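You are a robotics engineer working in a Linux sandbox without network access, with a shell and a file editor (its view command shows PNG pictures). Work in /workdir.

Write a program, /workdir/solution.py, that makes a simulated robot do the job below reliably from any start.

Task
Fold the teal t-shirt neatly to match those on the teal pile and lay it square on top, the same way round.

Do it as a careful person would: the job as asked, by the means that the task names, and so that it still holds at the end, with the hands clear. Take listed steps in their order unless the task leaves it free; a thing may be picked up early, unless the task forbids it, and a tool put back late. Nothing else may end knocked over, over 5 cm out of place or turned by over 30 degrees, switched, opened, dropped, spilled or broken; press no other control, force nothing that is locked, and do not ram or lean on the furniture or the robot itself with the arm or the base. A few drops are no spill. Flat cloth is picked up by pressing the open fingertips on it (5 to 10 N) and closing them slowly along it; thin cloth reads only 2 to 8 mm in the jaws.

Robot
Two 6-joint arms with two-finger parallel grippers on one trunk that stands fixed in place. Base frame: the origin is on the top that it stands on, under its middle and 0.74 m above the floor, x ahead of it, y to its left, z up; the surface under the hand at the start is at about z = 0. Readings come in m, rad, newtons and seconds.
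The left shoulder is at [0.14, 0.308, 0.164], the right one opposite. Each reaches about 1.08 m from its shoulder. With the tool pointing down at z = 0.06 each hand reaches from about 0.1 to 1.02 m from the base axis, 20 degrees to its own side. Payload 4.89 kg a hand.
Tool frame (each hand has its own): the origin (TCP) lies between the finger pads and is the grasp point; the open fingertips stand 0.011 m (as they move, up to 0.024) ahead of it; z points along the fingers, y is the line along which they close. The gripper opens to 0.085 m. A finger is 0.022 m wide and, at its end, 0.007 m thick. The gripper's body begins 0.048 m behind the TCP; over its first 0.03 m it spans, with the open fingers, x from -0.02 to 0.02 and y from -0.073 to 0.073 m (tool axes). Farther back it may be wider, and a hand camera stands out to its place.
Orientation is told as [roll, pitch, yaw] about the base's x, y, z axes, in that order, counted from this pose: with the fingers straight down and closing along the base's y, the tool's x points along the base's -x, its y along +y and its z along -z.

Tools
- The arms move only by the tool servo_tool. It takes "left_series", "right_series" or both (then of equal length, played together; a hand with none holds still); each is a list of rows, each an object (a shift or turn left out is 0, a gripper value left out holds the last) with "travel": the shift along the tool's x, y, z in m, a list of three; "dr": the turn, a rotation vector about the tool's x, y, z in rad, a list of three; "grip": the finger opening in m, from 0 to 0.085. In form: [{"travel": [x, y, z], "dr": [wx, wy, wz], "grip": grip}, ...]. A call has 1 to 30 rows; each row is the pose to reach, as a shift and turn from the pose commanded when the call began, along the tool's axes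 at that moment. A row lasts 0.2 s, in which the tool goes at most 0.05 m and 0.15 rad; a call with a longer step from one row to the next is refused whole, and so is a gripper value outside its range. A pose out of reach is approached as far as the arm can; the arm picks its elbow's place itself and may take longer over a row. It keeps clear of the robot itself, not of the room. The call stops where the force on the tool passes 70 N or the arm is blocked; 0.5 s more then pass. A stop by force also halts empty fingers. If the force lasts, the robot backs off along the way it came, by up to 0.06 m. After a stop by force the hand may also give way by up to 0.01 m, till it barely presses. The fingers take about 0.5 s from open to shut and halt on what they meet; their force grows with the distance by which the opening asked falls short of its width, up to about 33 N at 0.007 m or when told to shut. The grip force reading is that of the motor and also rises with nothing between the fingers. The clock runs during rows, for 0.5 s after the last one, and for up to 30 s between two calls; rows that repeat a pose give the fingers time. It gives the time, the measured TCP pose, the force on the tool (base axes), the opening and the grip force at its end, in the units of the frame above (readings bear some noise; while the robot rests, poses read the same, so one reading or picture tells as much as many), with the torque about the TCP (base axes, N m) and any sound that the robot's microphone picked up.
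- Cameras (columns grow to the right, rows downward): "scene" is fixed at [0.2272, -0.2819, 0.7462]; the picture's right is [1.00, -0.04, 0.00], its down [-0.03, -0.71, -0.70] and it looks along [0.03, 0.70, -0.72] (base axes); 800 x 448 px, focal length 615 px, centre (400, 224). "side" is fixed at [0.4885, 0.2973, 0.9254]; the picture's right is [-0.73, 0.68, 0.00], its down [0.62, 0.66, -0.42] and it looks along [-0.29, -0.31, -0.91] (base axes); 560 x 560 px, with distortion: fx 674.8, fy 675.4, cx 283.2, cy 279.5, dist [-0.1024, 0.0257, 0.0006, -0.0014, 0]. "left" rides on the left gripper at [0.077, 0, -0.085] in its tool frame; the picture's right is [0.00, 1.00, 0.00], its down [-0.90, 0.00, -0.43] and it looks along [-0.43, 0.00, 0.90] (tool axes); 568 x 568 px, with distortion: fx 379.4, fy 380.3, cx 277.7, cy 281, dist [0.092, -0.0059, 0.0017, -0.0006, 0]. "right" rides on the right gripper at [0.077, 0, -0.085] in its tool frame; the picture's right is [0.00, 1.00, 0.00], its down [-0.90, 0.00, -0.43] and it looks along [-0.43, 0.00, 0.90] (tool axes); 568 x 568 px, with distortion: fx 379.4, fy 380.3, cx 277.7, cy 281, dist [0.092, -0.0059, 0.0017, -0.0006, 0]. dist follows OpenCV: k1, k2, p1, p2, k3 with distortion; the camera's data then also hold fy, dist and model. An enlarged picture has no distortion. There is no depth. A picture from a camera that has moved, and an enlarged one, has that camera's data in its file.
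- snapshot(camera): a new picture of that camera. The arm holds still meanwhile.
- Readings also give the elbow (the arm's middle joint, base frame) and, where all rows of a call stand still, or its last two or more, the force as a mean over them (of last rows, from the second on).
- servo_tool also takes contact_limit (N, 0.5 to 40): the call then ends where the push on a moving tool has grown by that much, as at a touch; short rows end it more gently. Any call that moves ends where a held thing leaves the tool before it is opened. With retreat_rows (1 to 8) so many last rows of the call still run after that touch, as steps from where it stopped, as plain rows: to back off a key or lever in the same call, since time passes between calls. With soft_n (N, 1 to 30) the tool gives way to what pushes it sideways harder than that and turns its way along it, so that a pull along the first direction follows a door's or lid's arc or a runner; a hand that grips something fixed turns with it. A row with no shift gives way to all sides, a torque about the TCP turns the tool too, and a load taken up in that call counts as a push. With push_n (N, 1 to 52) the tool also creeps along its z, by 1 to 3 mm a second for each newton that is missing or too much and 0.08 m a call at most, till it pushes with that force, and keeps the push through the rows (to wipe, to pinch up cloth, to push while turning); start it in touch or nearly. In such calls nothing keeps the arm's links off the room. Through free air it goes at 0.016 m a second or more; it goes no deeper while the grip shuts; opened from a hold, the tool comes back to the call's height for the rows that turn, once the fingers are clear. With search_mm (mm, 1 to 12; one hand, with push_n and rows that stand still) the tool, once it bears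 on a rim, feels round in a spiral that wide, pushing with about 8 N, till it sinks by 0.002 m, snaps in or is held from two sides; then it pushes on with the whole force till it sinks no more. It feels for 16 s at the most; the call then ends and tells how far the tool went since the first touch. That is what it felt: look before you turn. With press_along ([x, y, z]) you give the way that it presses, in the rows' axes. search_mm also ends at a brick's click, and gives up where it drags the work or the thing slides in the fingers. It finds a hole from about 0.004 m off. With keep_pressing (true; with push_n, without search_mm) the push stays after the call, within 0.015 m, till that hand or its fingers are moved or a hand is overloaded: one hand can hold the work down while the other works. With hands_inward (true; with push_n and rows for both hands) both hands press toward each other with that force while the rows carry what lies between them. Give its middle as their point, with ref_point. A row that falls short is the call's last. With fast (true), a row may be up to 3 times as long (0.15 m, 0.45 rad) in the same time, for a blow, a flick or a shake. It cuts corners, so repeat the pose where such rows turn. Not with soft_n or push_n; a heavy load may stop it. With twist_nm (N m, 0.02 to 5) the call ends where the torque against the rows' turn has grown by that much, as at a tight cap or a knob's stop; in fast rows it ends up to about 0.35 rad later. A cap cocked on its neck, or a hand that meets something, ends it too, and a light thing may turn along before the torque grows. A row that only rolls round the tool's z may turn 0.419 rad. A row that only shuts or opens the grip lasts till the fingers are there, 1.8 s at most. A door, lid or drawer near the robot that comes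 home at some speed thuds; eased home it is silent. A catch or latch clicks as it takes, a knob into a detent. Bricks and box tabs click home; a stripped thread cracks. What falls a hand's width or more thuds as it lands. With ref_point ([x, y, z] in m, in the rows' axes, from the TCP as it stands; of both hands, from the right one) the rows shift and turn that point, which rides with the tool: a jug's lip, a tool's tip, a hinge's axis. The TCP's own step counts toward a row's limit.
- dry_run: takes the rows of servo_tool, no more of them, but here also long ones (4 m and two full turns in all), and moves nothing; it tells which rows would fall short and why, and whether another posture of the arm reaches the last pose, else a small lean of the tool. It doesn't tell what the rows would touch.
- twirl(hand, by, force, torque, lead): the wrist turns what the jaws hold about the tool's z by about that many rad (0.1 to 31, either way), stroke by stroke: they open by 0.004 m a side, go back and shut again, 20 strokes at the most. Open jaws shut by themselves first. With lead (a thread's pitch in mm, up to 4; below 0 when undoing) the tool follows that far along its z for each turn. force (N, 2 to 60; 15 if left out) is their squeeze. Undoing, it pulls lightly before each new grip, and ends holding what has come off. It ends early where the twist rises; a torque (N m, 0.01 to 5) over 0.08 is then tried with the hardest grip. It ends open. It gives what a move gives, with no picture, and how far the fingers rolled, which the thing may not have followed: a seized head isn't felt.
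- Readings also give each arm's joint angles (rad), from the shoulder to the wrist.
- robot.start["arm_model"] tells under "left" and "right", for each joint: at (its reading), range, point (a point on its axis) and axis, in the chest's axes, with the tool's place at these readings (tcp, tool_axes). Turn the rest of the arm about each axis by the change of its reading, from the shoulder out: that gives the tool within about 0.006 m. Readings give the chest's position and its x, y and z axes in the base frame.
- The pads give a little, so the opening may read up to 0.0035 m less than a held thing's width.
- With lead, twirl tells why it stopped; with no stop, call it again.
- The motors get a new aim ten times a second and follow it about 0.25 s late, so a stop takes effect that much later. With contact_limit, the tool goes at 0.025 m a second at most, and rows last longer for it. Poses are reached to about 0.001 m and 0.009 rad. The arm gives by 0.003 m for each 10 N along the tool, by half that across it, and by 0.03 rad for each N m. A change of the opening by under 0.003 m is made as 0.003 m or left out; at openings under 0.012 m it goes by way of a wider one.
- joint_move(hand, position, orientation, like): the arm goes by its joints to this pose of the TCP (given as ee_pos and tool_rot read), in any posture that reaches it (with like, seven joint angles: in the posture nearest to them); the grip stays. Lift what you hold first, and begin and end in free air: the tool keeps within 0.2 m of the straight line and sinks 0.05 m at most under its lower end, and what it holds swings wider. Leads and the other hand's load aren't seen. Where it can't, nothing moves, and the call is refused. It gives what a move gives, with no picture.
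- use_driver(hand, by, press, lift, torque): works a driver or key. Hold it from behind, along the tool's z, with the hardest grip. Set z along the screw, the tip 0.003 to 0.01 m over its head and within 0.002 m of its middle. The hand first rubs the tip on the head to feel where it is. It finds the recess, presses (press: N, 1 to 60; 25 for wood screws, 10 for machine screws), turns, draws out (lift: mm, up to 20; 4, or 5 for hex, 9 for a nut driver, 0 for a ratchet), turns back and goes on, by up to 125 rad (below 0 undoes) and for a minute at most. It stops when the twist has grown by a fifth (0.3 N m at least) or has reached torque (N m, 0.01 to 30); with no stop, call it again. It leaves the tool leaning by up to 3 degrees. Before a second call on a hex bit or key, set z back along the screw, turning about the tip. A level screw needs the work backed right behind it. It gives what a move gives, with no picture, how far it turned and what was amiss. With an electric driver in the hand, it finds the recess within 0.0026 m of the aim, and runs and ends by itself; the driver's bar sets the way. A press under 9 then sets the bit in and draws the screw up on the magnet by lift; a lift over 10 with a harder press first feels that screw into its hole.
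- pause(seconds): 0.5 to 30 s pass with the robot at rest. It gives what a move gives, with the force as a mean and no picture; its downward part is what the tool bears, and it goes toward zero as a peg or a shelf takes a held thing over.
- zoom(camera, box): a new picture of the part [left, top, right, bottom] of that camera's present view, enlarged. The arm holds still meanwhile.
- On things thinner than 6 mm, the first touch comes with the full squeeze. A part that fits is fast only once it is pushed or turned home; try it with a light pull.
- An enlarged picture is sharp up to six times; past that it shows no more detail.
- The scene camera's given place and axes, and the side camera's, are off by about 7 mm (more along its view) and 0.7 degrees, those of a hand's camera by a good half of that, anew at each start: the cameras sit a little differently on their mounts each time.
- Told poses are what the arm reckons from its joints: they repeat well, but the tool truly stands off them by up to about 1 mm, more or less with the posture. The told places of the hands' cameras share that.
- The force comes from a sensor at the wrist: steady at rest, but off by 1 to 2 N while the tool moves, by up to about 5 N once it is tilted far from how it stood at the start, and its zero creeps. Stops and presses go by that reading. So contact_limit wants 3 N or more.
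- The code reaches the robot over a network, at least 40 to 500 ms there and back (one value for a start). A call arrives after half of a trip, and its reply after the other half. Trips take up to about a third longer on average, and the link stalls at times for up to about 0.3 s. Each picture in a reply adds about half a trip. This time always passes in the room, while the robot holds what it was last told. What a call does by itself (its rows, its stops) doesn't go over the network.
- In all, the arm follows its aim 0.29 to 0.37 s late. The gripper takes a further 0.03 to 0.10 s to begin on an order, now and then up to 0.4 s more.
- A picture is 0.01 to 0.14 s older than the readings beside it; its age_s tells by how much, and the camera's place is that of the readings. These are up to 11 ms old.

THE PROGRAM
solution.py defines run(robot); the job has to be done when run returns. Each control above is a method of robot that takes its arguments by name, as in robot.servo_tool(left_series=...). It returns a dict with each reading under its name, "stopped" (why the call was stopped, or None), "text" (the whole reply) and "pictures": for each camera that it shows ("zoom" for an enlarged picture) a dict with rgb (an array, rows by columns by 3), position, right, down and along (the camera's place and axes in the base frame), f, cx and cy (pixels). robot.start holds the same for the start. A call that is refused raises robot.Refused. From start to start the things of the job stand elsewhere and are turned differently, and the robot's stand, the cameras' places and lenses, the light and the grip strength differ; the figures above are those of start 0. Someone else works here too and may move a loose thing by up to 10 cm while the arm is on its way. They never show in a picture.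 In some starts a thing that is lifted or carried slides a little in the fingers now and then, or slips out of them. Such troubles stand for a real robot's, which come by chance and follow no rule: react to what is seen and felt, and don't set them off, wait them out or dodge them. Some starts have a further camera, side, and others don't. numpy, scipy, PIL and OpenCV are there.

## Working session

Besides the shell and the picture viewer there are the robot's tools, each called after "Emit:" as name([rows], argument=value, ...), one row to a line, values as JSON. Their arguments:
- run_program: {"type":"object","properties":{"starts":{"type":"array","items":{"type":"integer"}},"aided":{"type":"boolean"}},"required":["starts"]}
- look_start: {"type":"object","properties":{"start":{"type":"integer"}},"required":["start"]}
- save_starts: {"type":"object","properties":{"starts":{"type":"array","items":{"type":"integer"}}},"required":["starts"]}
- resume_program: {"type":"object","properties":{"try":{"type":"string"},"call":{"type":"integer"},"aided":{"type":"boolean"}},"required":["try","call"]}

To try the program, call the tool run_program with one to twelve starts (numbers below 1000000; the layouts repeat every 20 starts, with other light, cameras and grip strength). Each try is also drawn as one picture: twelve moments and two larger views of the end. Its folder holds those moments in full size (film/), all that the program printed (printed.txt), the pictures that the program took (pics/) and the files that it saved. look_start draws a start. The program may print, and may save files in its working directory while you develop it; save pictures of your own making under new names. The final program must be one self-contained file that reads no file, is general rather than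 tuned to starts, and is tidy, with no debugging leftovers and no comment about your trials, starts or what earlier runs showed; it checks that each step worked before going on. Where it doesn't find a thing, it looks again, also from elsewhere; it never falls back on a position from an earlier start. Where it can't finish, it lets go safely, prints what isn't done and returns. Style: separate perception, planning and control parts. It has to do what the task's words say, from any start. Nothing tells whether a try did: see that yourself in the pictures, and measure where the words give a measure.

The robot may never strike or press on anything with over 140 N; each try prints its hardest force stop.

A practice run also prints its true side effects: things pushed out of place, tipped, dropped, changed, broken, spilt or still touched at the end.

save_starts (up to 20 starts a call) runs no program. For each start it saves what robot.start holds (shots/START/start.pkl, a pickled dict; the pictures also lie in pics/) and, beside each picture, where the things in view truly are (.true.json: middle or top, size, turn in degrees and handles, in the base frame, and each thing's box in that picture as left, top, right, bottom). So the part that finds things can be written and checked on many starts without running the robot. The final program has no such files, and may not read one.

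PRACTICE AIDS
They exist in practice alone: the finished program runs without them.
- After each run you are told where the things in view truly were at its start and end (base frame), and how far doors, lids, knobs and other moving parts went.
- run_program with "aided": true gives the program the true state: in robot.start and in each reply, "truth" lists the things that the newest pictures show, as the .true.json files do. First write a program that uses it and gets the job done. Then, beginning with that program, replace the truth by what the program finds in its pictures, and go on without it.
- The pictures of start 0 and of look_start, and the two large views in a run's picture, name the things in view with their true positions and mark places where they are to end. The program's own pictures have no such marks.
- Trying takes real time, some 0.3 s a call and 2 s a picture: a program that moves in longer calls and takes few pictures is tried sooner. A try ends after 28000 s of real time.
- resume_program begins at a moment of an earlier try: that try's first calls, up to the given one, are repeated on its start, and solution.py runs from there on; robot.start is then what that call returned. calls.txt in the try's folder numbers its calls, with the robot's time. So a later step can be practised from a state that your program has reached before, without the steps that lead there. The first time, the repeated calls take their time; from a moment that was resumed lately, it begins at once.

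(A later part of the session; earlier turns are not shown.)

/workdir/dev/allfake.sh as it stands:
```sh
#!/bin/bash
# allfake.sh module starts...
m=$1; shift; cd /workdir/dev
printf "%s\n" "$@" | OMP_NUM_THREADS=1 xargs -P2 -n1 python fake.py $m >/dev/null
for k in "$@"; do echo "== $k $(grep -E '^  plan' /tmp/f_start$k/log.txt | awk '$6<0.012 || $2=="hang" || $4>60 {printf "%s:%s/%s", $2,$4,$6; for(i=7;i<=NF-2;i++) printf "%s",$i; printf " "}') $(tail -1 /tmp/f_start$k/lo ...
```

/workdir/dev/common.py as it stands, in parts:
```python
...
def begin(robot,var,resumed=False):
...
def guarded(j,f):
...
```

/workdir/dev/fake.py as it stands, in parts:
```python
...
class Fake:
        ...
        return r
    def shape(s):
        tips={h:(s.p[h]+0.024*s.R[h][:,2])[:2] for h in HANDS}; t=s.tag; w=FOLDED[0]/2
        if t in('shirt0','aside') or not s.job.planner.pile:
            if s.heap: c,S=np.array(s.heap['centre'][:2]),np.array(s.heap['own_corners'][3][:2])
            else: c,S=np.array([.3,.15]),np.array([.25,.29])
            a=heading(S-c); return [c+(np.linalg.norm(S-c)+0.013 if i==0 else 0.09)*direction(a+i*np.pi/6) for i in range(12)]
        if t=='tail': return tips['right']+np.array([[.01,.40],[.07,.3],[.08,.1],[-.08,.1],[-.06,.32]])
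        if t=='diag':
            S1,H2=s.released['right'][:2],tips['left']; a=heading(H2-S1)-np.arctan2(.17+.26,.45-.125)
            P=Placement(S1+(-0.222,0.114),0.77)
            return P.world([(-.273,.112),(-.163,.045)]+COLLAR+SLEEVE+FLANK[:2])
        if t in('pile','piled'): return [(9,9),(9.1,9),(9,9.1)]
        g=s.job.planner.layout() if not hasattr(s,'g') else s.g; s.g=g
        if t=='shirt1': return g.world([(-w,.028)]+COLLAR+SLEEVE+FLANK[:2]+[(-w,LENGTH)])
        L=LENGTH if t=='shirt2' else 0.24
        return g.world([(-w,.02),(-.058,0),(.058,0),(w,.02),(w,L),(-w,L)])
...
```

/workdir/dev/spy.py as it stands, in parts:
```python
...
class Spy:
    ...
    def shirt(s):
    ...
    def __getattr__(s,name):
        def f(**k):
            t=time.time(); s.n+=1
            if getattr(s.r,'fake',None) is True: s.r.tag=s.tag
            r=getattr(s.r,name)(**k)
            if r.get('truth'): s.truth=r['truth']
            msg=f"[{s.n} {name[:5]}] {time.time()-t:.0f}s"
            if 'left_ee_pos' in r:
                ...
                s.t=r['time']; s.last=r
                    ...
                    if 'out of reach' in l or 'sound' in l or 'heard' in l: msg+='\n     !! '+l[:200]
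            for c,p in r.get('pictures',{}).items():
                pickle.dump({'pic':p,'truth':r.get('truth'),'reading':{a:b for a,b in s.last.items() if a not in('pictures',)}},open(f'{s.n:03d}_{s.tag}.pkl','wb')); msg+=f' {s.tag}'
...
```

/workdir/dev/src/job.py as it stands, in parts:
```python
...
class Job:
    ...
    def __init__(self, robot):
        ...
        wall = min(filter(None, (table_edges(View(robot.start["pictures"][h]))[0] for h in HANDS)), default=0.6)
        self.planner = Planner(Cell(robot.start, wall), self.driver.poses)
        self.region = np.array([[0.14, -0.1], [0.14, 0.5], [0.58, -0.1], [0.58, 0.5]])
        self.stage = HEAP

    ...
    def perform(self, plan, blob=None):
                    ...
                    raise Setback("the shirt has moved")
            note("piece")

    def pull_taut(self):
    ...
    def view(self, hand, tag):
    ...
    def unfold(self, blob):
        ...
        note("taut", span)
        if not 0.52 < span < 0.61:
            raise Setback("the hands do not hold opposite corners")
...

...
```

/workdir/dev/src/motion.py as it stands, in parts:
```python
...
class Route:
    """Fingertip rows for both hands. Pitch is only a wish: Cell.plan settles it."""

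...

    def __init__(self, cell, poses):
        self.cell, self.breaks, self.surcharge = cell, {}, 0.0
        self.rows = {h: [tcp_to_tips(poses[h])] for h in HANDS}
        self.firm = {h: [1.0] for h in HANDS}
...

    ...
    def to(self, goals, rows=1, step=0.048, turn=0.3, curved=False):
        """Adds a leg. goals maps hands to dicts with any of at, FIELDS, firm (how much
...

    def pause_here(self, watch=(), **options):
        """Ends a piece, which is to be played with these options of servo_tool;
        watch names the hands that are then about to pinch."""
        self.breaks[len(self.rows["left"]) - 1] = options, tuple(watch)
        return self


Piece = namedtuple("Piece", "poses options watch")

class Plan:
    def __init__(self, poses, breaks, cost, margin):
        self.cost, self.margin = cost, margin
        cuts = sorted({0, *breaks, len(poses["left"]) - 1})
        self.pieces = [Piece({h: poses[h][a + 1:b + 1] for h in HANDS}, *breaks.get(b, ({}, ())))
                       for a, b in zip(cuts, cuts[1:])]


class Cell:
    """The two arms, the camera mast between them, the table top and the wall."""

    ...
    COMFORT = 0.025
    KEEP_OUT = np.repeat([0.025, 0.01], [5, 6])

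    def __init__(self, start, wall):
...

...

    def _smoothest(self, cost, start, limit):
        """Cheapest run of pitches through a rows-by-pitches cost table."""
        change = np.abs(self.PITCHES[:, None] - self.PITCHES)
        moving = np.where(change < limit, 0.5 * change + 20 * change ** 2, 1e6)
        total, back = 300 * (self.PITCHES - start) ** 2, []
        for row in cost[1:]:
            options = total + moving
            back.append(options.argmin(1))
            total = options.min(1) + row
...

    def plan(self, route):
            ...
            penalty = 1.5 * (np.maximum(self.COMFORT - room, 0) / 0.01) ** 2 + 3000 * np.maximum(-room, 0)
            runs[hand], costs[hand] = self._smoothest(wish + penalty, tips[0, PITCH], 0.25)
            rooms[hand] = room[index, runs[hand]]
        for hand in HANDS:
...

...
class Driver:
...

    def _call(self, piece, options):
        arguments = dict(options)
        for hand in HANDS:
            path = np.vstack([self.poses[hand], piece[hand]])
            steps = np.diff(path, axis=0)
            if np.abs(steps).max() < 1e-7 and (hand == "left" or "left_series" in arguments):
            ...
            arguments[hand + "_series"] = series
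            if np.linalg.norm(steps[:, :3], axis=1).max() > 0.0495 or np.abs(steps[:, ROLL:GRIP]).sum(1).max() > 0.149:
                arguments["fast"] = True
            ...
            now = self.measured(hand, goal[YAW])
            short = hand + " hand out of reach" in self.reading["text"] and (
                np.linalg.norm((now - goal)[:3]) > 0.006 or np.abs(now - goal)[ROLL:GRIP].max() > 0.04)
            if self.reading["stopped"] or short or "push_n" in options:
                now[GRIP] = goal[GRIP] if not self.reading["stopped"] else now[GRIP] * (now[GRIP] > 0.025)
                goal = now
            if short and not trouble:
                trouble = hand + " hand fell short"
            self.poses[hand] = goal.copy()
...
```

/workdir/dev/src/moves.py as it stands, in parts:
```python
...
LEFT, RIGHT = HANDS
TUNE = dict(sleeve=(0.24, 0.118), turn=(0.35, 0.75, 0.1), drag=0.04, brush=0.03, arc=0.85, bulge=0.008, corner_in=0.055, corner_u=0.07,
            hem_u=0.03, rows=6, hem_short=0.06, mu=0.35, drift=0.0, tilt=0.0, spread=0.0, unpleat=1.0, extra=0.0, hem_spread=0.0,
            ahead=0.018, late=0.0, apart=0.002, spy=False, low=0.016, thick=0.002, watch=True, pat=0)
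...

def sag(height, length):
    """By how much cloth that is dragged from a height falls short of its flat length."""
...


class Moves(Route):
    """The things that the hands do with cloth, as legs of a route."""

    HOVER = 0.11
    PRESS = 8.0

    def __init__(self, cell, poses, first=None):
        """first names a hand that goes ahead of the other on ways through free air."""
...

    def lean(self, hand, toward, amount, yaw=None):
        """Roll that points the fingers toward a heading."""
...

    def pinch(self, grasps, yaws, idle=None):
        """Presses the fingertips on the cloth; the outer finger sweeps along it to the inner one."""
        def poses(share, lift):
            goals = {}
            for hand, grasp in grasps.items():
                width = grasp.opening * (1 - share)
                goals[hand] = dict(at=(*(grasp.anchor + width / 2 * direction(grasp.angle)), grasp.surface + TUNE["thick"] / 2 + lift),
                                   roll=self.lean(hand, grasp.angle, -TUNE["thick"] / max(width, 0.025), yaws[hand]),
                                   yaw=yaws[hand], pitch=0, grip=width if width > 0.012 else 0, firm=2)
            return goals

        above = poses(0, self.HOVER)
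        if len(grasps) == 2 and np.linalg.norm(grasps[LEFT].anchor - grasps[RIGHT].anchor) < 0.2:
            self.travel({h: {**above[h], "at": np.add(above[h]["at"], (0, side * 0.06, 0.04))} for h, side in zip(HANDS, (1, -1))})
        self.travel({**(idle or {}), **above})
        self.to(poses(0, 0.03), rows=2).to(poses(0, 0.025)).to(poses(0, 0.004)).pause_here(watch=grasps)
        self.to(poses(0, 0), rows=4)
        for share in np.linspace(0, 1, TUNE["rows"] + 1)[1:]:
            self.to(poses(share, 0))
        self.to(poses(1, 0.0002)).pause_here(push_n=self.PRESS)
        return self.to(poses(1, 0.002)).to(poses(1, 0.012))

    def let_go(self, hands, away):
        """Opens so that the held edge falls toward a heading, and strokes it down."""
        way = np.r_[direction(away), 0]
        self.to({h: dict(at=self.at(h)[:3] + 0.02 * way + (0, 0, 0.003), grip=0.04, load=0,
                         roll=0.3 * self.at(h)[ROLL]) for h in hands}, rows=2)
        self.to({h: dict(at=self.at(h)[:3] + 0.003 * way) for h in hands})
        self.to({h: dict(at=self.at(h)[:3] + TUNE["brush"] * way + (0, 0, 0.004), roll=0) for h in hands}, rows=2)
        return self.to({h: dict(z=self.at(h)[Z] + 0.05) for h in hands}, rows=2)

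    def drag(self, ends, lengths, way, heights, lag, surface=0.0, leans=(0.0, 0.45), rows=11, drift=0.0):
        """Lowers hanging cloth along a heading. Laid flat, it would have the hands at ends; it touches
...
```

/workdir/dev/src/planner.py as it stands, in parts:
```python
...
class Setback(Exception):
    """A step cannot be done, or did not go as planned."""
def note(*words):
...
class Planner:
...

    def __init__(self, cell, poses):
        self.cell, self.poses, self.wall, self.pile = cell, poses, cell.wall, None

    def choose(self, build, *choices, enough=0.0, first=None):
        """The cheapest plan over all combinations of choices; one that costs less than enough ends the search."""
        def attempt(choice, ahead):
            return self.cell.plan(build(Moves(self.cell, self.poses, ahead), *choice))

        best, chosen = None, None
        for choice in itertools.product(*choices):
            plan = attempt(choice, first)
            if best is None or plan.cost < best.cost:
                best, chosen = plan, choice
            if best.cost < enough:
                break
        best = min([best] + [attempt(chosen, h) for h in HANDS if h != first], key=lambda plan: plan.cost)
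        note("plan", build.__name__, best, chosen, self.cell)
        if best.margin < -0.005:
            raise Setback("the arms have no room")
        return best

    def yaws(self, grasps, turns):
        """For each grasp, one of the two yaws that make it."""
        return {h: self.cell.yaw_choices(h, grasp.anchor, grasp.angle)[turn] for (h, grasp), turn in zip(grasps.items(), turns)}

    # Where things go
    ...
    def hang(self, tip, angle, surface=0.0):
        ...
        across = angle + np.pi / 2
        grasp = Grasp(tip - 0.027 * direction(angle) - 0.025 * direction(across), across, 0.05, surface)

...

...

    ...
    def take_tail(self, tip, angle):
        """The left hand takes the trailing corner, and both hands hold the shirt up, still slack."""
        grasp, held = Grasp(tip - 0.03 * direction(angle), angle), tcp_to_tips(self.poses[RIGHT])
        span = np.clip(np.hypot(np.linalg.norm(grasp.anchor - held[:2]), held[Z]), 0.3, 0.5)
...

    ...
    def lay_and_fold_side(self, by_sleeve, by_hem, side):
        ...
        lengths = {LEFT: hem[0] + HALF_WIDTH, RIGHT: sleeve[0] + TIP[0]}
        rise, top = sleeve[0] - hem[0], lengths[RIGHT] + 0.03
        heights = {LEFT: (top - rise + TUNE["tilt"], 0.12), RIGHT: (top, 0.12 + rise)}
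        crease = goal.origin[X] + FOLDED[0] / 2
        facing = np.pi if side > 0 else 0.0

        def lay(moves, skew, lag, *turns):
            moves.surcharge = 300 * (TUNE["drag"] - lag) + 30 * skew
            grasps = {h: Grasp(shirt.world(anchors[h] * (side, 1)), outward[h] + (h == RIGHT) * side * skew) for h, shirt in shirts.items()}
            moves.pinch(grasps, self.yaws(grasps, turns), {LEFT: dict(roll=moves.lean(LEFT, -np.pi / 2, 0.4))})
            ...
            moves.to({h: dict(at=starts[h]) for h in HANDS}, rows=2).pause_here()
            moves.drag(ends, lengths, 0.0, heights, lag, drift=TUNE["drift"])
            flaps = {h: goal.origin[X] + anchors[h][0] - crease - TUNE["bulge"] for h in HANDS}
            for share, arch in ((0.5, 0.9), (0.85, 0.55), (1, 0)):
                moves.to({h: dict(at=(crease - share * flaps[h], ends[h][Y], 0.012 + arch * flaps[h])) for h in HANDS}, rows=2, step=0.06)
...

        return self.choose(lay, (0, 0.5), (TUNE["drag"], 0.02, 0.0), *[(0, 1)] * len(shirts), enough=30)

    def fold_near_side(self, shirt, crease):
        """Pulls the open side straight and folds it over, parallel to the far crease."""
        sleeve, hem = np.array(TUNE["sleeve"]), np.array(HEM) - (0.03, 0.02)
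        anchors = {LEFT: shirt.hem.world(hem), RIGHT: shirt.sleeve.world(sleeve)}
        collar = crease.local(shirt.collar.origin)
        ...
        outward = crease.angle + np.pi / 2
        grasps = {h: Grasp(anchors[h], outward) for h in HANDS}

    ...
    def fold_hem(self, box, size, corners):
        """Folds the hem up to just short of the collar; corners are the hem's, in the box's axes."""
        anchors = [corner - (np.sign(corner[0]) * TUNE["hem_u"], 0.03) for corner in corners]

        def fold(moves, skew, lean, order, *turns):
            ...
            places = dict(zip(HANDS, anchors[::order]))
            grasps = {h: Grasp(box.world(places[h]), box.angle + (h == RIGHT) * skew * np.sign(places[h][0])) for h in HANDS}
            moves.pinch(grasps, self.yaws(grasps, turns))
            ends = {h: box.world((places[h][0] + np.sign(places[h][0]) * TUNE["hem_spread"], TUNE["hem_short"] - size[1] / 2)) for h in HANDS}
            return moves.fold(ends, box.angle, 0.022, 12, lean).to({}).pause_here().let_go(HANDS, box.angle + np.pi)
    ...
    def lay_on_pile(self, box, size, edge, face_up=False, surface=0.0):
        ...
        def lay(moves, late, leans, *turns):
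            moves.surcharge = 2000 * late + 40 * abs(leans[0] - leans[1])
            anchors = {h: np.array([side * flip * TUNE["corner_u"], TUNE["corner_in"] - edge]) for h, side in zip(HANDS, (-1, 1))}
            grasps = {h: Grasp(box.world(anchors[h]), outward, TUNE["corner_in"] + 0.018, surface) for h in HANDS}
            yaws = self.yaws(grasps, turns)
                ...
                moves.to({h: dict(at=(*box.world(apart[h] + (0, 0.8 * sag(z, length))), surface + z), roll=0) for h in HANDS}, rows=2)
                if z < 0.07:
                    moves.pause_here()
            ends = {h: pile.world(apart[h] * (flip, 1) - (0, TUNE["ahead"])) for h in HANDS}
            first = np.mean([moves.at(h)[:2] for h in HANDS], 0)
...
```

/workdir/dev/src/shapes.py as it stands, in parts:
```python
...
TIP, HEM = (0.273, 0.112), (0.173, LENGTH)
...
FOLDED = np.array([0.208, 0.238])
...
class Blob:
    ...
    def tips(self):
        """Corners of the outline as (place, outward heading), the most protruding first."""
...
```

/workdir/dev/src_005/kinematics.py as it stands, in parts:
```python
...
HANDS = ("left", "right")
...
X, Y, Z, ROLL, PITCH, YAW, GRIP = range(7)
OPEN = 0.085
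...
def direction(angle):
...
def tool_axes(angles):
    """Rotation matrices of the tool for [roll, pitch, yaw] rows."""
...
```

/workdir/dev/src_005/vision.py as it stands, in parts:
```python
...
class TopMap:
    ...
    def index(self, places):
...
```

```bash
cd /workdir/dev/src; cp -r ../src ../src_008; python - <<'E'
import re
def sub(f,a,b,n=1):
    s=open(f).read(); assert s.count(a)>=1,(f,a); open(f,'w').write(s.replace(a,b) if n==0 else s.replace(a,b,n))
# ---- motion
sub('motion.py','''        self.cell, self.breaks, self.surcharge = cell, {}, 0.0
''','''        self.cell, self.breaks, self.surcharge, self.steadiness = cell, {}, 0.0, 1.0
''')
sub('motion.py','''    """Fingertip rows for both hands. Pitch is only a wish: Cell.plan settles it."""''','''    """Fingertip rows for both hands. Pitch is only a wish: Cell.plan settles it;
    steadiness tells how much it matters that a hand keeps its pitch while it holds cloth."""''')
sub('motion.py','''    KEEP_OUT = np.repeat([0.025, 0.01], [5, 6])
''','''    KEEP_OUT = np.tile([0.025, 0.045, 0.028, 0.025, 0.012, 0.01, 0.01, 0.01, 0.008, 0.008, 0.01], (7, 1))
    KEEP_OUT[-1, -1] = 0.025
''')
sub('motion.py','''    def _smoothest(self, cost, start, limit):
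        """Cheapest run of pitches through a rows-by-pitches cost table."""
        change = np.abs(self.PITCHES[:, None] - self.PITCHES)
        moving = np.where(change < limit, 0.5 * change + 20 * change ** 2, 1e6)
        total, back = 300 * (self.PITCHES - start) ** 2, []
        for row in cost[1:]:
            options = total + moving
''','''    def _smoothest(self, cost, start, steadiness):
        """Cheapest run of pitches through a rows-by-pitches cost table."""
        change = np.abs(self.PITCHES[:, None] - self.PITCHES)
        moving = np.where(change < 0.25, 0.5 * change + 20 * change ** 2, 1e6)
        total, back = 300 * (self.PITCHES - start) ** 2, []
        for row, weight in zip(cost[1:], steadiness[1:]):
            options = total + weight * moving
''')
sub('motion.py','''            runs[hand], costs[hand] = self._smoothest(wish + penalty, tips[0, PITCH], 0.25)
''','''            steadiness = np.where(tips[:, GRIP] == 0, route.steadiness, 1.0)
            runs[hand], costs[hand] = self._smoothest(wish + penalty, tips[0, PITCH], steadiness)
''')
sub('motion.py','''        self.cost, self.margin = cost, margin
''','''        self.poses, self.cost, self.margin = poses, cost, margin
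''')
sub('motion.py','''    def _call(self, piece, options):
''','''    def _series(self, hand, poses):
        """Rows of servo_tool for TCP poses."""
        path = np.vstack([self.poses[hand], poses])
        axes = tool_axes(path[:, ROLL:GRIP])
        travel = (path[1:, :3] - path[0, :3]) @ axes[0]
        turns = Rotation.from_matrix(axes[0].T @ axes[1:]).as_rotvec()
        series = [{"travel": t.tolist(), "dr": r.tolist()} for t, r in zip(travel, turns)]
        for row, before, grip in zip(series, path[:, GRIP], poses[:, GRIP]):
            if abs(grip - before) > 1e-6:
                row["grip"] = float(np.clip(grip, 0, OPEN))
        return series

    def can_follow(self, plan):
        """Asks the robot whether a plan is within its reach."""
        picks = np.unique(np.linspace(1, len(plan.poses["left"]) - 1, 30).round().astype(int))
        try:
            reply = self.robot.dry_run(**{h + "_series": self._series(h, plan.poses[h][picks]) for h in HANDS})
        except self.robot.Refused:
            return True
        return "fall short" not in reply["text"]

    def _call(self, piece, options):
''')
s=open('motion.py').read()
a=s.index("            path = np.vstack([self.poses[hand], piece[hand]])\n"); b=s.index("            if np.linalg.norm(steps[:, :3], axis=1).max() > 0.0495")
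s=s[:a]+'''            steps = np.diff(np.vstack([self.poses[hand], piece[hand]]), axis=0)
            if np.abs(steps).max() < 1e-7 and (hand == "left" or "left_series" in arguments):
                continue
            arguments[hand + "_series"] = self._series(hand, piece[hand])
'''+s[b:]
s=s.replace('''            short = hand + " hand out of reach" in self.reading["text"] and (
                np.linalg.norm((now - goal)[:3]) > 0.006 or np.abs(now - goal)[ROLL:GRIP].max() > 0.04)
            if self.reading["stopped"] or short or "push_n" in options:
''','''            miss = max(np.linalg.norm((now - goal)[:3]), np.abs(now - goal)[ROLL:GRIP].max() / 7)
            short = "hand out of reach" in self.reading["text"] and miss > 0.005
            if self.reading["stopped"] or short or "push_n" in options:
''').replace("            if short and not trouble:\n","            if short and miss > 0.015 and not trouble:\n")
open('motion.py','w').write(s)
# ---- moves
s=open('moves.py').read()
a=s.index("TUNE = "); b=s.index("def sag(")
s=s[:a]+'''TUNE = dict(sleeve=(0.24, 0.118), turn=(0.35, 0.75, 0.1), drag=0.055, brush=0.03, arc=0.85, bulge=0.008, corner_in=0.055, corner_u=0.078,
            rows=6, hem_short=0.06, mu=0.6, drift=0.0, tilt=0.0, spread=0.0, unpleat=1.0, extra=0.0, hem_spread=0.0,
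            ahead=0.008, late=0.0, apart=0.002, spy=False, low=0.016, watch=True, bottom=0.12, shift=0.015, top=0.06,
            tip_in=0.025, steady=25, c_lean=0.45, hem_u=0.03, hem_in=0.03, side_in=0.03,
            A=(0.05, 0.006, 0), B=(0.05, 0.002, 8), C=(0.05, 0.002, 8), D=(0.05, 0.002, 8), E=(0.05, 0.006, 0), F=(0.073, 0.007, 8))

# anchor: where the inner finger holds the cloth still; angle: heading from there to the outer finger;
# thick: how high the cloth lies under the inner finger; press: force, or 0 for a light touch
Grasp = namedtuple("Grasp", "anchor angle opening thick press surface", defaults=(0.0,))


'''+s[b:]
a=s.index("    def pinch("); b=s.index("    def let_go(")
s=s[:a]+'''    def pinch(self, grasps, yaws, idle=None):
        """Sets the fingertips on the cloth; the outer finger sweeps along it to the inner one."""
        press = max(grasp.press for grasp in grasps.values())
        skim = 0.0 if press else 0.0015

        def poses(share, lift):
            goals = {}
            for hand, grasp in grasps.items():
                width = grasp.opening * (1 - share)
                place = grasp.anchor + width / 2 * direction(grasp.angle)
                goals[hand] = dict(at=(*place, grasp.surface + (grasp.thick + skim) / 2 + lift),
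                                   roll=self.lean(hand, grasp.angle, (skim - grasp.thick) / max(width, 0.025), yaws[hand]),
                                   yaw=yaws[hand], pitch=0, grip=width if width > 0.012 else 0, firm=2)
            return goals

        above = poses(0, self.HOVER)
        if len(grasps) == 2 and np.linalg.norm(grasps[LEFT].anchor - grasps[RIGHT].anchor) < 0.2:
            self.travel({h: {**above[h], "at": np.add(above[h]["at"], (0, side * 0.06, 0.04))} for h, side in zip(HANDS, (1, -1))})
        self.travel({**(idle or {}), **above}).to({}).pause_here(watch=grasps)
        self.to(poses(0, 0.025), rows=2).to(poses(0, 0.02)).to(poses(0, 0.004)).pause_here()
        self.to(poses(0, 0), rows=4 if press else 2)
        for share in np.linspace(0, 1, TUNE["rows"] + 1)[1:]:
            self.to(poses(share, 0))
        self.to(poses(1, 0.0002))
        if press:
            self.pause_here(push_n=press)
        return self.to(poses(1, 0.002)).to(poses(1, 0.012))

'''+s[b:]
s=s.replace("    PRESS = 8.0\n","")
open('moves.py','w').write(s)
# ---- planner
sub('planner.py','''    def __init__(self, cell, poses):
        self.cell, self.poses, self.wall, self.pile = cell, poses, cell.wall, None
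''','''    def __init__(self, cell, poses, can_follow):
        self.cell, self.poses, self.can_follow, self.wall, self.pile = cell, poses, can_follow, cell.wall, None
''')
s=open('planner.py').read()
a=s.index("        def attempt(choice, ahead):"); b=s.index("    def yaws(self, grasps, turns):")
s=s[:a]+'''        def attempt(choice, ahead):
            return self.cell.plan(build(Moves(self.cell, self.poses, ahead), *choice)), choice

        options = []
        for choice in itertools.product(*choices):
            options.append(attempt(choice, first))
            if options[-1][0].cost < enough:
                break
        chosen = min(options, key=lambda option: option[0].cost)[1]
        options += [attempt(chosen, h) for h in HANDS if h != first]
        options = sorted((option for option in options if option[0].margin > -0.012), key=lambda option: option[0].cost)
        for plan, chosen in options[:8]:
            note("plan", build.__name__, plan, chosen, self.cell)
            if plan.margin > 0.02 or self.can_follow(plan):
                return plan
        if not options or options[0][0].margin < 0:
            raise Setback("the arms have no room")
        return options[0][0]

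'''+s[b:]
s=s.replace('''Grasp(tip - 0.027 * direction(angle) - 0.025 * direction(across), across, 0.05, surface)''','''Grasp(tip - TUNE["tip_in"] * direction(angle) - 0.025 * direction(across), across, *TUNE["A"], surface)''')
s=s.replace("Grasp(tip - 0.03 * direction(angle), angle), tcp","Grasp(tip - 0.03 * direction(angle), angle, *TUNE[\"B\"]), tcp")
s=s.replace('''        rise, top = sleeve[0] - hem[0], lengths[RIGHT] + 0.03
        heights = {LEFT: (top - rise + TUNE["tilt"], 0.12), RIGHT: (top, 0.12 + rise)}
        crease = goal.origin[X] + FOLDED[0] / 2
''','''        rise, top = sleeve[0] - hem[0], lengths[RIGHT] + TUNE["top"]
        heights = {LEFT: (top - rise + TUNE["tilt"], TUNE["bottom"]), RIGHT: (top, TUNE["bottom"] + rise)}
        crease = goal.origin[X] + TUNE["shift"] + FOLDED[0] / 2
''')
s=s.replace("outward[h] + (h == RIGHT) * side * skew) for h, shirt","outward[h] + (h == RIGHT) * side * skew, *TUNE[\"C\"]) for h, shirt")
s=s.replace('''            moves.drag(ends, lengths, 0.0, heights, lag, drift=TUNE["drift"])
            flaps = {h: goal.origin[X] + anchors[h][0] - crease - TUNE["bulge"] for h in HANDS}
''','''            moves.drag(ends, lengths, 0.0, heights, lag, leans=(0, TUNE["c_lean"]), drift=TUNE["drift"])
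            flaps = {h: anchors[h][0] - FOLDED[0] / 2 - TUNE["bulge"] for h in HANDS}
''')
s=s.replace('''(0, 0.5), (TUNE["drag"], 0.02, 0.0)''','''(0, 0.5), (TUNE["drag"], 0.035, 0.015, 0.0)''')
s=s.replace('''        sleeve, hem = np.array(TUNE["sleeve"]), np.array(HEM) - (0.03, 0.02)
        anchors = {LEFT: shirt.hem''','''        sleeve, hem = np.array(TUNE["sleeve"]), np.array(HEM) - (TUNE["side_in"], 0.02)
        anchors = {LEFT: shirt.hem''')
s=s.replace("Grasp(anchors[h], outward) for h","Grasp(anchors[h], outward, *TUNE[\"D\"]) for h")
s=s.replace('''TUNE["hem_u"], 0.03) for corner''','''TUNE["hem_u"], TUNE["hem_in"]) for corner''')
s=s.replace("skew * np.sign(places[h][0])) for h","skew * np.sign(places[h][0]), *TUNE[\"E\"]) for h")
s=s.replace('''TUNE["hem_short"] - size[1] / 2)) for h''','''TUNE["hem_short"] + TUNE["hem_in"] - 0.03 - size[1] / 2)) for h''')
s=s.replace('''outward, TUNE["corner_in"] + 0.018, surface)''','''outward, *TUNE["F"], surface)''')
s=s.replace('''            moves.surcharge = 2000 * late + 40 * abs(leans[0] - leans[1])
''','''            moves.surcharge, moves.steadiness = 2000 * late + 40 * abs(leans[0] - leans[1]), TUNE["steady"]
''')
s=s.replace('''                if z < 0.07:
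                    moves.pause_here()
''','''            moves.pause_here(lifted=True)
''')
open('planner.py','w').write(s)
sub('motion.py','''    def pause_here(self, watch=(), **options):''','''    def pause_here(self, watch=(), lifted=False, **options):''')
sub('motion.py','''= options, tuple(watch)''','''= options, tuple(watch), lifted''')
sub('motion.py','''"poses options watch")''','''"poses options watch lifted")''')
sub('motion.py','''breaks.get(b, ({}, ())))''','''breaks.get(b, ({}, (), False)))''')
sub('job.py',"self.driver.poses)\n","self.driver.poses, self.driver.can_follow)\n")
sub('job.py','''            note("piece")
''','''            for hand in HANDS if piece.lifted else ():
                self.view(hand, "lifted")
            note("piece")
''')
sub('job.py',"0.52 < span < 0.61","0.44 < span < 0.62")
E
cd ..; python - <<'E'
s=open('fake.py').read()
s=s.replace("    def shape(s):","    def dry_run(s,**k): return {'text':'every row is in reach'}\n    def shape(s):")
open('fake.py','w').write(s)
s=open('spy.py').read()
s=s.replace("            for c,p in r.get('pictures',{}).items():","            if name=='dry_run': msg+=' '+r['text'][:200].replace('\\n',' | ')\n            for c,p in r.get('pictures',{}).items():")
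open('spy.py','w').write(s)
E
cat > exp7.py <<'E'
from common import *
VAR={}
def run(robot):
    j,s=begin(robot,VAR)
    guarded(j,j.work)
E
WHY=3 ./allfake.sh exp7 $(seq 0 19)
```

```text
== 0 hang:38/0.026[0.2,1.917] fold:63/0.020[0.4,0.45,-1,0,0] lay:133/0.010[0.0,(0.4,0.45),1,1]  DONE True
== 1 hang:31/0.022[0.2,1.393] fold:62/0.020[0.4,0.45,-1,0,0] lay:175/-0.003[0.015,(0.4,0.45),1,1]  DONE True
== 2 hang:31/0.031[0.2,1.52] lay:68/0.014[0.0,(0.4,0.45),1,1]  DONE True
== 3 hang:81/0.014[0.28,1.153] fold:90/0.015[0.8,0.45,-1,0,0] lay:140/0.010[0.0,(0.4,0.45),1,1]  DONE True
== 4 hang:29/0.042[0.2,1.084] lay:75/0.011[0.0,(0.4,0.45),1,1]  DONE True
== 5 hang:29/0.022[0.28,1.313] fold:88/0.014[0.8,0.45,-1,0,0] lay:269/0.002[0.045,(0.7,0.45),1,1]  DONE True
== 6 hang:37/0.023[0.2,2.0] lay:77/0.011[0.0,(0.4,0.45),1,1]  DONE True
== 7 hang:30/0.042[0.2,1.296] lay:158/0.002[0.015,(0.7,0.45),1,1]  DONE True
== 8 hang:44/0.021[0.2,2.023] fold:62/0.019[0.4,0.45,-1,0,0] lay:156/0.010[0.0,(0.4,0.45),1,1]  DONE True
== 9 hang:30/0.025[0.2,1.418] lay:73/0.012[0.0,(0.4,0.45),1,1]  DONE True
== 10 hang:35/0.022[0.28,1.744] lay:66/0.015[0,0.055,0] fold:383/-0.007[0.8,0.45,-1,0,0] lay:133/0.010[0.0,(0.4,0.45),1,1]  DONE True
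why right 15-18/43 [0.38, 0.41, 0.03, -0.18, -0.3, 0.8, 0.02] room 0.063 slack 0.71 wall 0.205 between -0.007 (6,2) [1.12, 1.05, 0.9, 2.17, 1.84, 0.32]
== 11 hang:33/0.024[0.2,2.07] lay:136/0.010[0.0,(0.4,0.45),1,1]  DONE True
== 12 hang:27/0.023[0.28,1.119] fold:87/0.016[0.8,0.45,-1,0,0] lay:153/0.001[0.0,(0.4,0.45),1,1]  DONE True
why left 54-55/63 [0.43, -0.34, 0.08, -0.45, -0.4, -1.8, 0.0] room 0.001 slack 0.60 wall 0.001 between 0.019 (10,10) [0.8, 1.03, 0.76, 1.58, 1.01, -1.15]
== 13 hang:31/0.029[0.2,1.723] lay:155/0.010[0.0,(0.7,0.45),1,1]  DONE True
== 14 hang:29/0.024[0.2,1.65] lay:87/0.002[0.0,(0.4,0.45),1,1]  DONE True
== 15 hang:31/0.023[0.28,-1.249] lay:95/0.007[0.0,(0.4,0.45),1,1]  DONE True
== 16 hang:62/0.018[0.28,1.218] fold:90/0.013[0.8,0.45,-1,0,0] lay:213/0.002[0.015,(0.7,0.45),1,1]  DONE True
== 17 hang:36/0.018[0.2,1.338] lay:91/0.012[0.0,(0.4,0.45),1,1]  DONE True
== 18 hang:28/0.023[0.2,1.52] lay:97/0.014[0.0,(0.4,0.45),1,1]  DONE True
== 19 hang:28/0.032[0.2,1.153] lay:82/0.012[0.0,(0.4,0.45),1,1]  DONE True
```

```bash
cd /workdir/dev; python - <<'E'
s=open('src/motion.py').read()
s=s.replace("    KEEP_OUT[-1, -1] = 0.025\n","    KEEP_OUT[:4, 2], KEEP_OUT[-1, -1] = 0.016, 0.025\n")
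open('src/motion.py','w').write(s)
E
for k in 0 1 3 5 7 10 12 13 16; do echo "== $k"; grep servo /tmp/f_start$k/log.txt | tail -7 | head -5| sed -E 's/F\[[^]]*\]//g; s/.*t=[0-9.]+//' ; done; grep servo /tmp/f_start13/log.txt | tail -1 | cut -c1-60;  grep servo /tmp/f_start3/log.txt | sed -n 12,19p | cut -c1-200
```

```text
== 0
 l [0.428,-0.067,0.025] [0.1,-0.3,-0.0]  o0.073 r [0.588,-0.067,0.023] [0.1,0.0,-0.0]  o0.073
 l [0.425,-0.036,0.028] [0.3,-0.3,-0.0]  o0.004 r [0.588,-0.036,0.027] [0.3,0.0,-0.0]  o0.004
 l [0.423,0.109,0.234] [0.0,-0.3,-0.0]  o0.004 r [0.59,0.109,0.232] [-0.0,-0.0,0.0]  o0.004
 l [0.103,-0.158,0.252] [-0.4,-0.3,-1.1]  o0.004 r [0.175,-0.313,0.252] [-0.4,0.2,-1.1]  o0.004
 l [0.258,-0.085,0.079] [-0.4,-0.3,-1.1]  o0.004 r [0.33,-0.24,0.079] [-0.4,0.2,-1.1]  o0.004
== 1
 l [0.42,-0.092,0.025] [0.1,-0.3,0.0]  o0.073 r [0.58,-0.092,0.023] [0.1,0.0,0.0]  o0.073
 l [0.413,-0.061,0.028] [0.3,-0.5,0.0]  o0.004 r [0.578,-0.061,0.028] [0.3,-0.1,0.0]  o0.004
 l [0.41,0.083,0.233] [-0.0,-0.5,0.0]  o0.004 r [0.58,0.083,0.232] [-0.0,-0.1,-0.0]  o0.004
 l [0.174,-0.219,0.251] [-0.4,-0.5,-1.2]  o0.004 r [0.231,-0.377,0.25] [-0.4,-0.1,-1.2]  o0.004
 l [0.32,-0.166,0.079] [-0.4,-0.5,-1.2]  o0.004 r [0.377,-0.324,0.078] [-0.4,-0.1,-1.2]  o0.004
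== 3
 l [0.376,-0.087,0.025] [0.1,-0.3,-0.0]  o0.073 r [0.536,-0.087,0.023] [0.1,0.0,-0.0]  o0.073
 l [0.373,-0.056,0.028] [0.3,-0.3,-0.0]  o0.004 r [0.536,-0.056,0.027] [0.3,0.0,-0.0]  o0.004
 l [0.371,0.089,0.234] [0.0,-0.3,0.0]  o0.004 r [0.538,0.089,0.232] [0.0,0.0,0.0]  o0.004
 l [0.161,-0.184,0.252] [-0.4,-0.3,-1.4]  o0.004 r [0.191,-0.353,0.252] [-0.4,0.2,-1.4]  o0.004
 l [0.33,-0.155,0.079] [-0.4,-0.3,-1.4]  o0.004 r [0.359,-0.323,0.079] [-0.4,0.2,-1.4]  o0.004
== 5
 l [0.378,-0.092,0.025] [0.1,-0.3,0.0]  o0.073 r [0.538,-0.092,0.023] [0.1,0.0,-0.0]  o0.073
 l [0.375,-0.061,0.028] [0.3,-0.3,0.0]  o0.004 r [0.538,-0.061,0.027] [0.3,0.0,-0.0]  o0.004
 l [0.373,0.083,0.233] [0.0,-0.3,0.0]  o0.004 r [0.54,0.083,0.231] [0.0,0.0,-0.0]  o0.004
 l [0.259,-0.318,0.248] [-0.7,-0.3,-1.6]  o0.004 r [0.247,-0.487,0.247] [-0.7,0.2,-1.6]  o0.004
 l [0.377,-0.326,0.079] [-0.4,-0.3,-1.6]  o0.004 r [0.365,-0.496,0.079] [-0.5,0.2,-1.6]  o0.004
== 7
 l [0.434,-0.092,0.025] [0.1,-0.3,0.0]  o0.073 r [0.597,-0.092,0.024] [0.1,0.2,0.0]  o0.073
 l [0.433,-0.061,0.028] [0.3,-0.2,0.0]  o0.004 r [0.599,-0.061,0.028] [0.3,0.2,0.0]  o0.004
 l [0.431,0.083,0.233] [-0.0,-0.2,0.0]  o0.004 r [0.601,0.083,0.233] [0.0,0.2,0.0]  o0.004
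 l [0.216,-0.271,0.247] [-0.7,-0.2,-1.3]  o0.004 r [0.268,-0.432,0.248] [-0.7,0.3,-1.3]  o0.004
 l [0.357,-0.224,0.079] [-0.4,-0.2,-1.3]  o0.004 r [0.41,-0.387,0.079] [-0.4,0.3,-1.3]  o0.004
== 10
 l [0.386,-0.012,0.025] [0.1,-0.3,0.0]  o0.073 r [0.546,-0.012,0.023] [0.1,0.0,-0.0]  o0.073
 l [0.383,0.019,0.028] [0.3,-0.3,0.0]  o0.004 r [0.546,0.019,0.027] [0.3,0.0,-0.0]  o0.004
 l [0.381,0.163,0.233] [0.0,-0.3,-0.0]  o0.004 r [0.548,0.163,0.231] [0.0,0.0,-0.0]  o0.004
 l [0.107,-0.07,0.251] [-0.4,-0.3,-1.5]  o0.004 r [0.125,-0.24,0.251] [-0.4,0.2,-1.5]  o0.004
 l [0.276,-0.053,0.079] [-0.4,-0.3,-1.5]  o0.004 r [0.294,-0.223,0.079] [-0.5,0.2,-1.5]  o0.004
== 12
 l [0.382,-0.092,0.025] [0.1,-0.3,0.0]  o0.073 r [0.542,-0.092,0.023] [0.1,0.0,0.0]  o0.073
 l [0.377,-0.061,0.028] [0.3,-0.4,0.0]  o0.004 r [0.54,-0.061,0.028] [0.3,-0.1,0.0]  o0.004
 l [0.375,0.083,0.233] [-0.0,-0.4,0.0]  o0.004 r [0.542,0.083,0.232] [-0.0,-0.1,-0.0]  o0.004
 l [0.263,-0.301,0.251] [-0.4,-0.4,-1.8]  o0.004 r [0.225,-0.463,0.25] [-0.4,-0.1,-1.8]  o0.004
 l [0.429,-0.339,0.079] [-0.4,-0.4,-1.8]  o0.004 r [0.391,-0.501,0.078] [-0.5,-0.1,-1.8]  o0.004
== 13
 l [0.43,-0.082,0.025] [0.1,-0.3,-0.0]  o0.073 r [0.59,-0.082,0.023] [0.1,0.0,-0.0]  o0.073
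 l [0.427,-0.051,0.028] [0.3,-0.3,-0.0]  o0.004 r [0.59,-0.051,0.027] [0.3,0.0,-0.0]  o0.004
 l [0.425,0.094,0.233] [0.0,-0.3,0.0]  o0.004 r [0.592,0.094,0.231] [-0.0,-0.0,-0.0]  o0.004
 l [0.16,-0.196,0.247] [-0.7,-0.3,-1.2]  o0.004 r [0.229,-0.351,0.247] [-0.7,0.2,-1.2]  o0.004
 l [0.309,-0.129,0.079] [-0.4,-0.3,-1.2]  o0.004 r [0.379,-0.285,0.079] [-0.4,0.2,-1.2]  o0.004
== 16
 l [0.376,-0.092,0.025] [0.1,-0.3,-0.0]  o0.073 r [0.536,-0.092,0.023] [0.1,0.0,-0.0]  o0.073
 l [0.373,-0.061,0.028] [0.3,-0.3,-0.0]  o0.004 r [0.536,-0.061,0.027] [0.3,0.0,-0.0]  o0.004
 l [0.371,0.083,0.233] [0.0,-0.3,-0.0]  o0.004 r [0.538,0.083,0.231] [0.0,0.0,-0.0]  o0.004
 l [0.176,-0.232,0.248] [-0.7,-0.3,-1.1]  o0.004 r [0.251,-0.384,0.247] [-0.7,0.2,-1.1]  o0.004
 l [0.31,-0.166,0.079] [-0.5,-0.3,-1.1]  o0.004 r [0.385,-0.319,0.079] [-0.4,0.2,-1.1]  o0.004
[55 servo] 0s n6 sim 2.0 t=109.8 l [0.54,0.01,0.418] [0.0,0.
[17 servo] 0s n28 sim 6.4 t=40.2 l [0.569,0.362,0.046] [-0.1,-0.4,0.0] F[0,0,0] o0.004 r [0.443,0.045,0.413] [-0.0,0.2,0.3] F[0,0,0] o0.085
[20 servo] 0s n5 sim 1.8 t=42.0 l [0.569,0.369,0.044] [-0.4,-0.4,0.0] F[0,0,0] o0.004 r [0.265,0.196,0.133] [-0.0,0.7,0.8] F[0,0,0] o0.05
[21 servo] 0s n4 sim 1.6 t=43.6 l [0.569,0.369,0.044] [-0.4,-0.4,0.0] F[0,0,0] o0.004 r [0.263,0.194,0.028] [-0.0,0.5,0.8] F[0,0,0] o0.05
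[22 servo] 0s n11 sim 3.0 t=46.6 l [0.569,0.369,0.044] [-0.4,-0.4,0.0] F[0,0,0] o0.004 r [0.274,0.172,0.026] [-0.1,0.1,0.8] F[0,0,0] o0.004
[23 servo] 0s n4 sim 1.6 t=48.2 l [0.569,0.369,0.104] [-0.4,-0.4,0.0] F[0,0,0] o0.004 r [0.274,0.172,0.105] [-0.1,0.1,0.8] F[0,0,0] o0.004
[24 servo] 0s n19 sim 4.6 t=52.8 l [0.227,0.329,0.51] [-0.0,-0.2,1.6] F[0,0,0] o0.004 r [0.131,0.003,0.597] [0.0,0.0,1.6] F[0,0,0] o0.004
[25 servo] 0s n22 sim 5.2 t=58.0 l [0.528,0.332,0.034] [-0.5,-0.1,1.6] F[0,0,0] o0.004 r [0.44,0.003,0.034] [-0.4,0.0,1.6] F[0,0,0] o0.004
[26 servo] 0s n7 sim 2.2 t=60.2 l [0.485,0.332,0.092] [-0.0,-0.1,1.6] F[0,0,0] o0.04 r [0.397,0.003,0.091] [0.0,0.0,1.6] F[0,0,0] o0.04
```

```bash
cd /workdir/dev; python - <<'E'
s=open('src/motion.py').read()
s=s.replace("            steadiness = np.where(tips[:, GRIP] == 0, route.steadiness, 1.0)\n","            steadiness = np.maximum(np.where(tips[:, GRIP] == 0, route.steadiness, 1), 10 * (tips[:, Z] < 0.008))\n")
open('src/motion.py','w').write(s)
E
cat > exp7.py <<'E'
from common import *
SD=dict(D=(0.04,0.002,8),side_in=0.02); LD=dict(D=(0.05,0.004,0)); 
SE=dict(E=(0.04,0.005,0),hem_in=0.02); PE=dict(E=(0.04,0.004,6),hem_in=0.02)
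T=dict(tilt=0.05,spread=0.01)
V={0:{}, 1:{**T,**SD,**SE}, 2:{**T,**LD,**PE,'F':(0.073,0.007,12)}, 4:{**T,'drift':0.05,**SE,'corner_u':0.085},
   6:{**T,'drag':0.09,**SD,'F':(0.073,0.005,8)}, 7:{**T,'bottom':0.08,'c_lean':0.6,**PE,**SD}, 8:{'tilt':0.09,'spread':0.012,**LD,**SE,'apart':0.005},
   9:{'drift':0.05,'spread':0.01,**SD,**PE,'corner_u':0.085,'corner_in':0.048,'F':(0.066,0.007,10),'hem_short':0.055}, 13:{**T,'sleeve':(0.225,0.108),**SE,'low':0.022},
   14:{**T,'sleeve':(0.24,0.14),**SD,**SE,'corner_u':0.07,'apart':0.005}, 3:{**T,**SD,**SE}, 5:{**T,**SD}}
def run(robot):
    j,s=begin(robot,lambda k:{'setbacks':0,'tmax':135,**V.get(k,{})})
    guarded(j,j.work)
E
WHY=3 ./allfake.sh exp7 0 1 2 4 6 7 8 9 13 14 3 5 10; echo "from exp7 import run" > /tmp/x; cat ../solution.py; sed -i 's/exp6/exp7/' ../solution.py
```

```text
== 0 hang:38/0.026[0.2,1.917] lay:133/0.010[0.0,(0.4,0.45),1,1]  DONE True
== 1 hang:32/0.022[0.2,1.393] lay:158/-0.003[0.015,(0.4,0.45),1,1]  DONE True
== 2 hang:30/0.030[0.2,1.52] lay:68/0.014[0.0,(0.4,0.45),1,1]  DONE True
== 4 hang:29/0.042[0.2,1.084]  DONE True
== 6 hang:37/0.023[0.2,2.0] lay:104/0.011[0.0,(0.4,0.45),1,1]  DONE True
== 7 hang:30/0.042[0.2,1.296] lay:146/0.002[0.03,(0.4,0.15),1,1]  DONE True
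== 8 hang:44/0.021[0.2,2.023] lay:141/0.010[0.0,(0.4,0.45),1,1]  DONE True
== 9 hang:30/0.025[0.2,1.418] lay:82/0.010[0.0,(0.4,0.45),1,1]  DONE True
== 13 hang:31/0.029[0.2,1.723] lay:155/0.010[0.0,(0.7,0.45),1,1]  DONE True
== 14 hang:29/0.035[0.2,1.65] lay:98/0.006[0.0,(0.4,0.45),1,1]  DONE True
== 3 hang:82/0.014[0.28,1.153] fold:92/0.016[0.8,0.45,-1,0,0] lay:140/0.010[0.0,(0.4,0.45),1,1]  DONE True
== 5 hang:29/0.022[0.28,1.313] fold:92/0.013[0.8,0.45,-1,0,0] lay:269/0.002[0.045,(0.7,0.45),1,1]  DONE True
== 10 hang:35/0.022[0.28,1.744] lay:67/0.015[0,0.055,0] fold:167/0.001[0.8,0.45,-1,0,0] lay:133/0.010[0.0,(0.4,0.45),1,1]  DONE True
import sys
sys.path.insert(0,'/workdir/dev')
from exp6 import run
```

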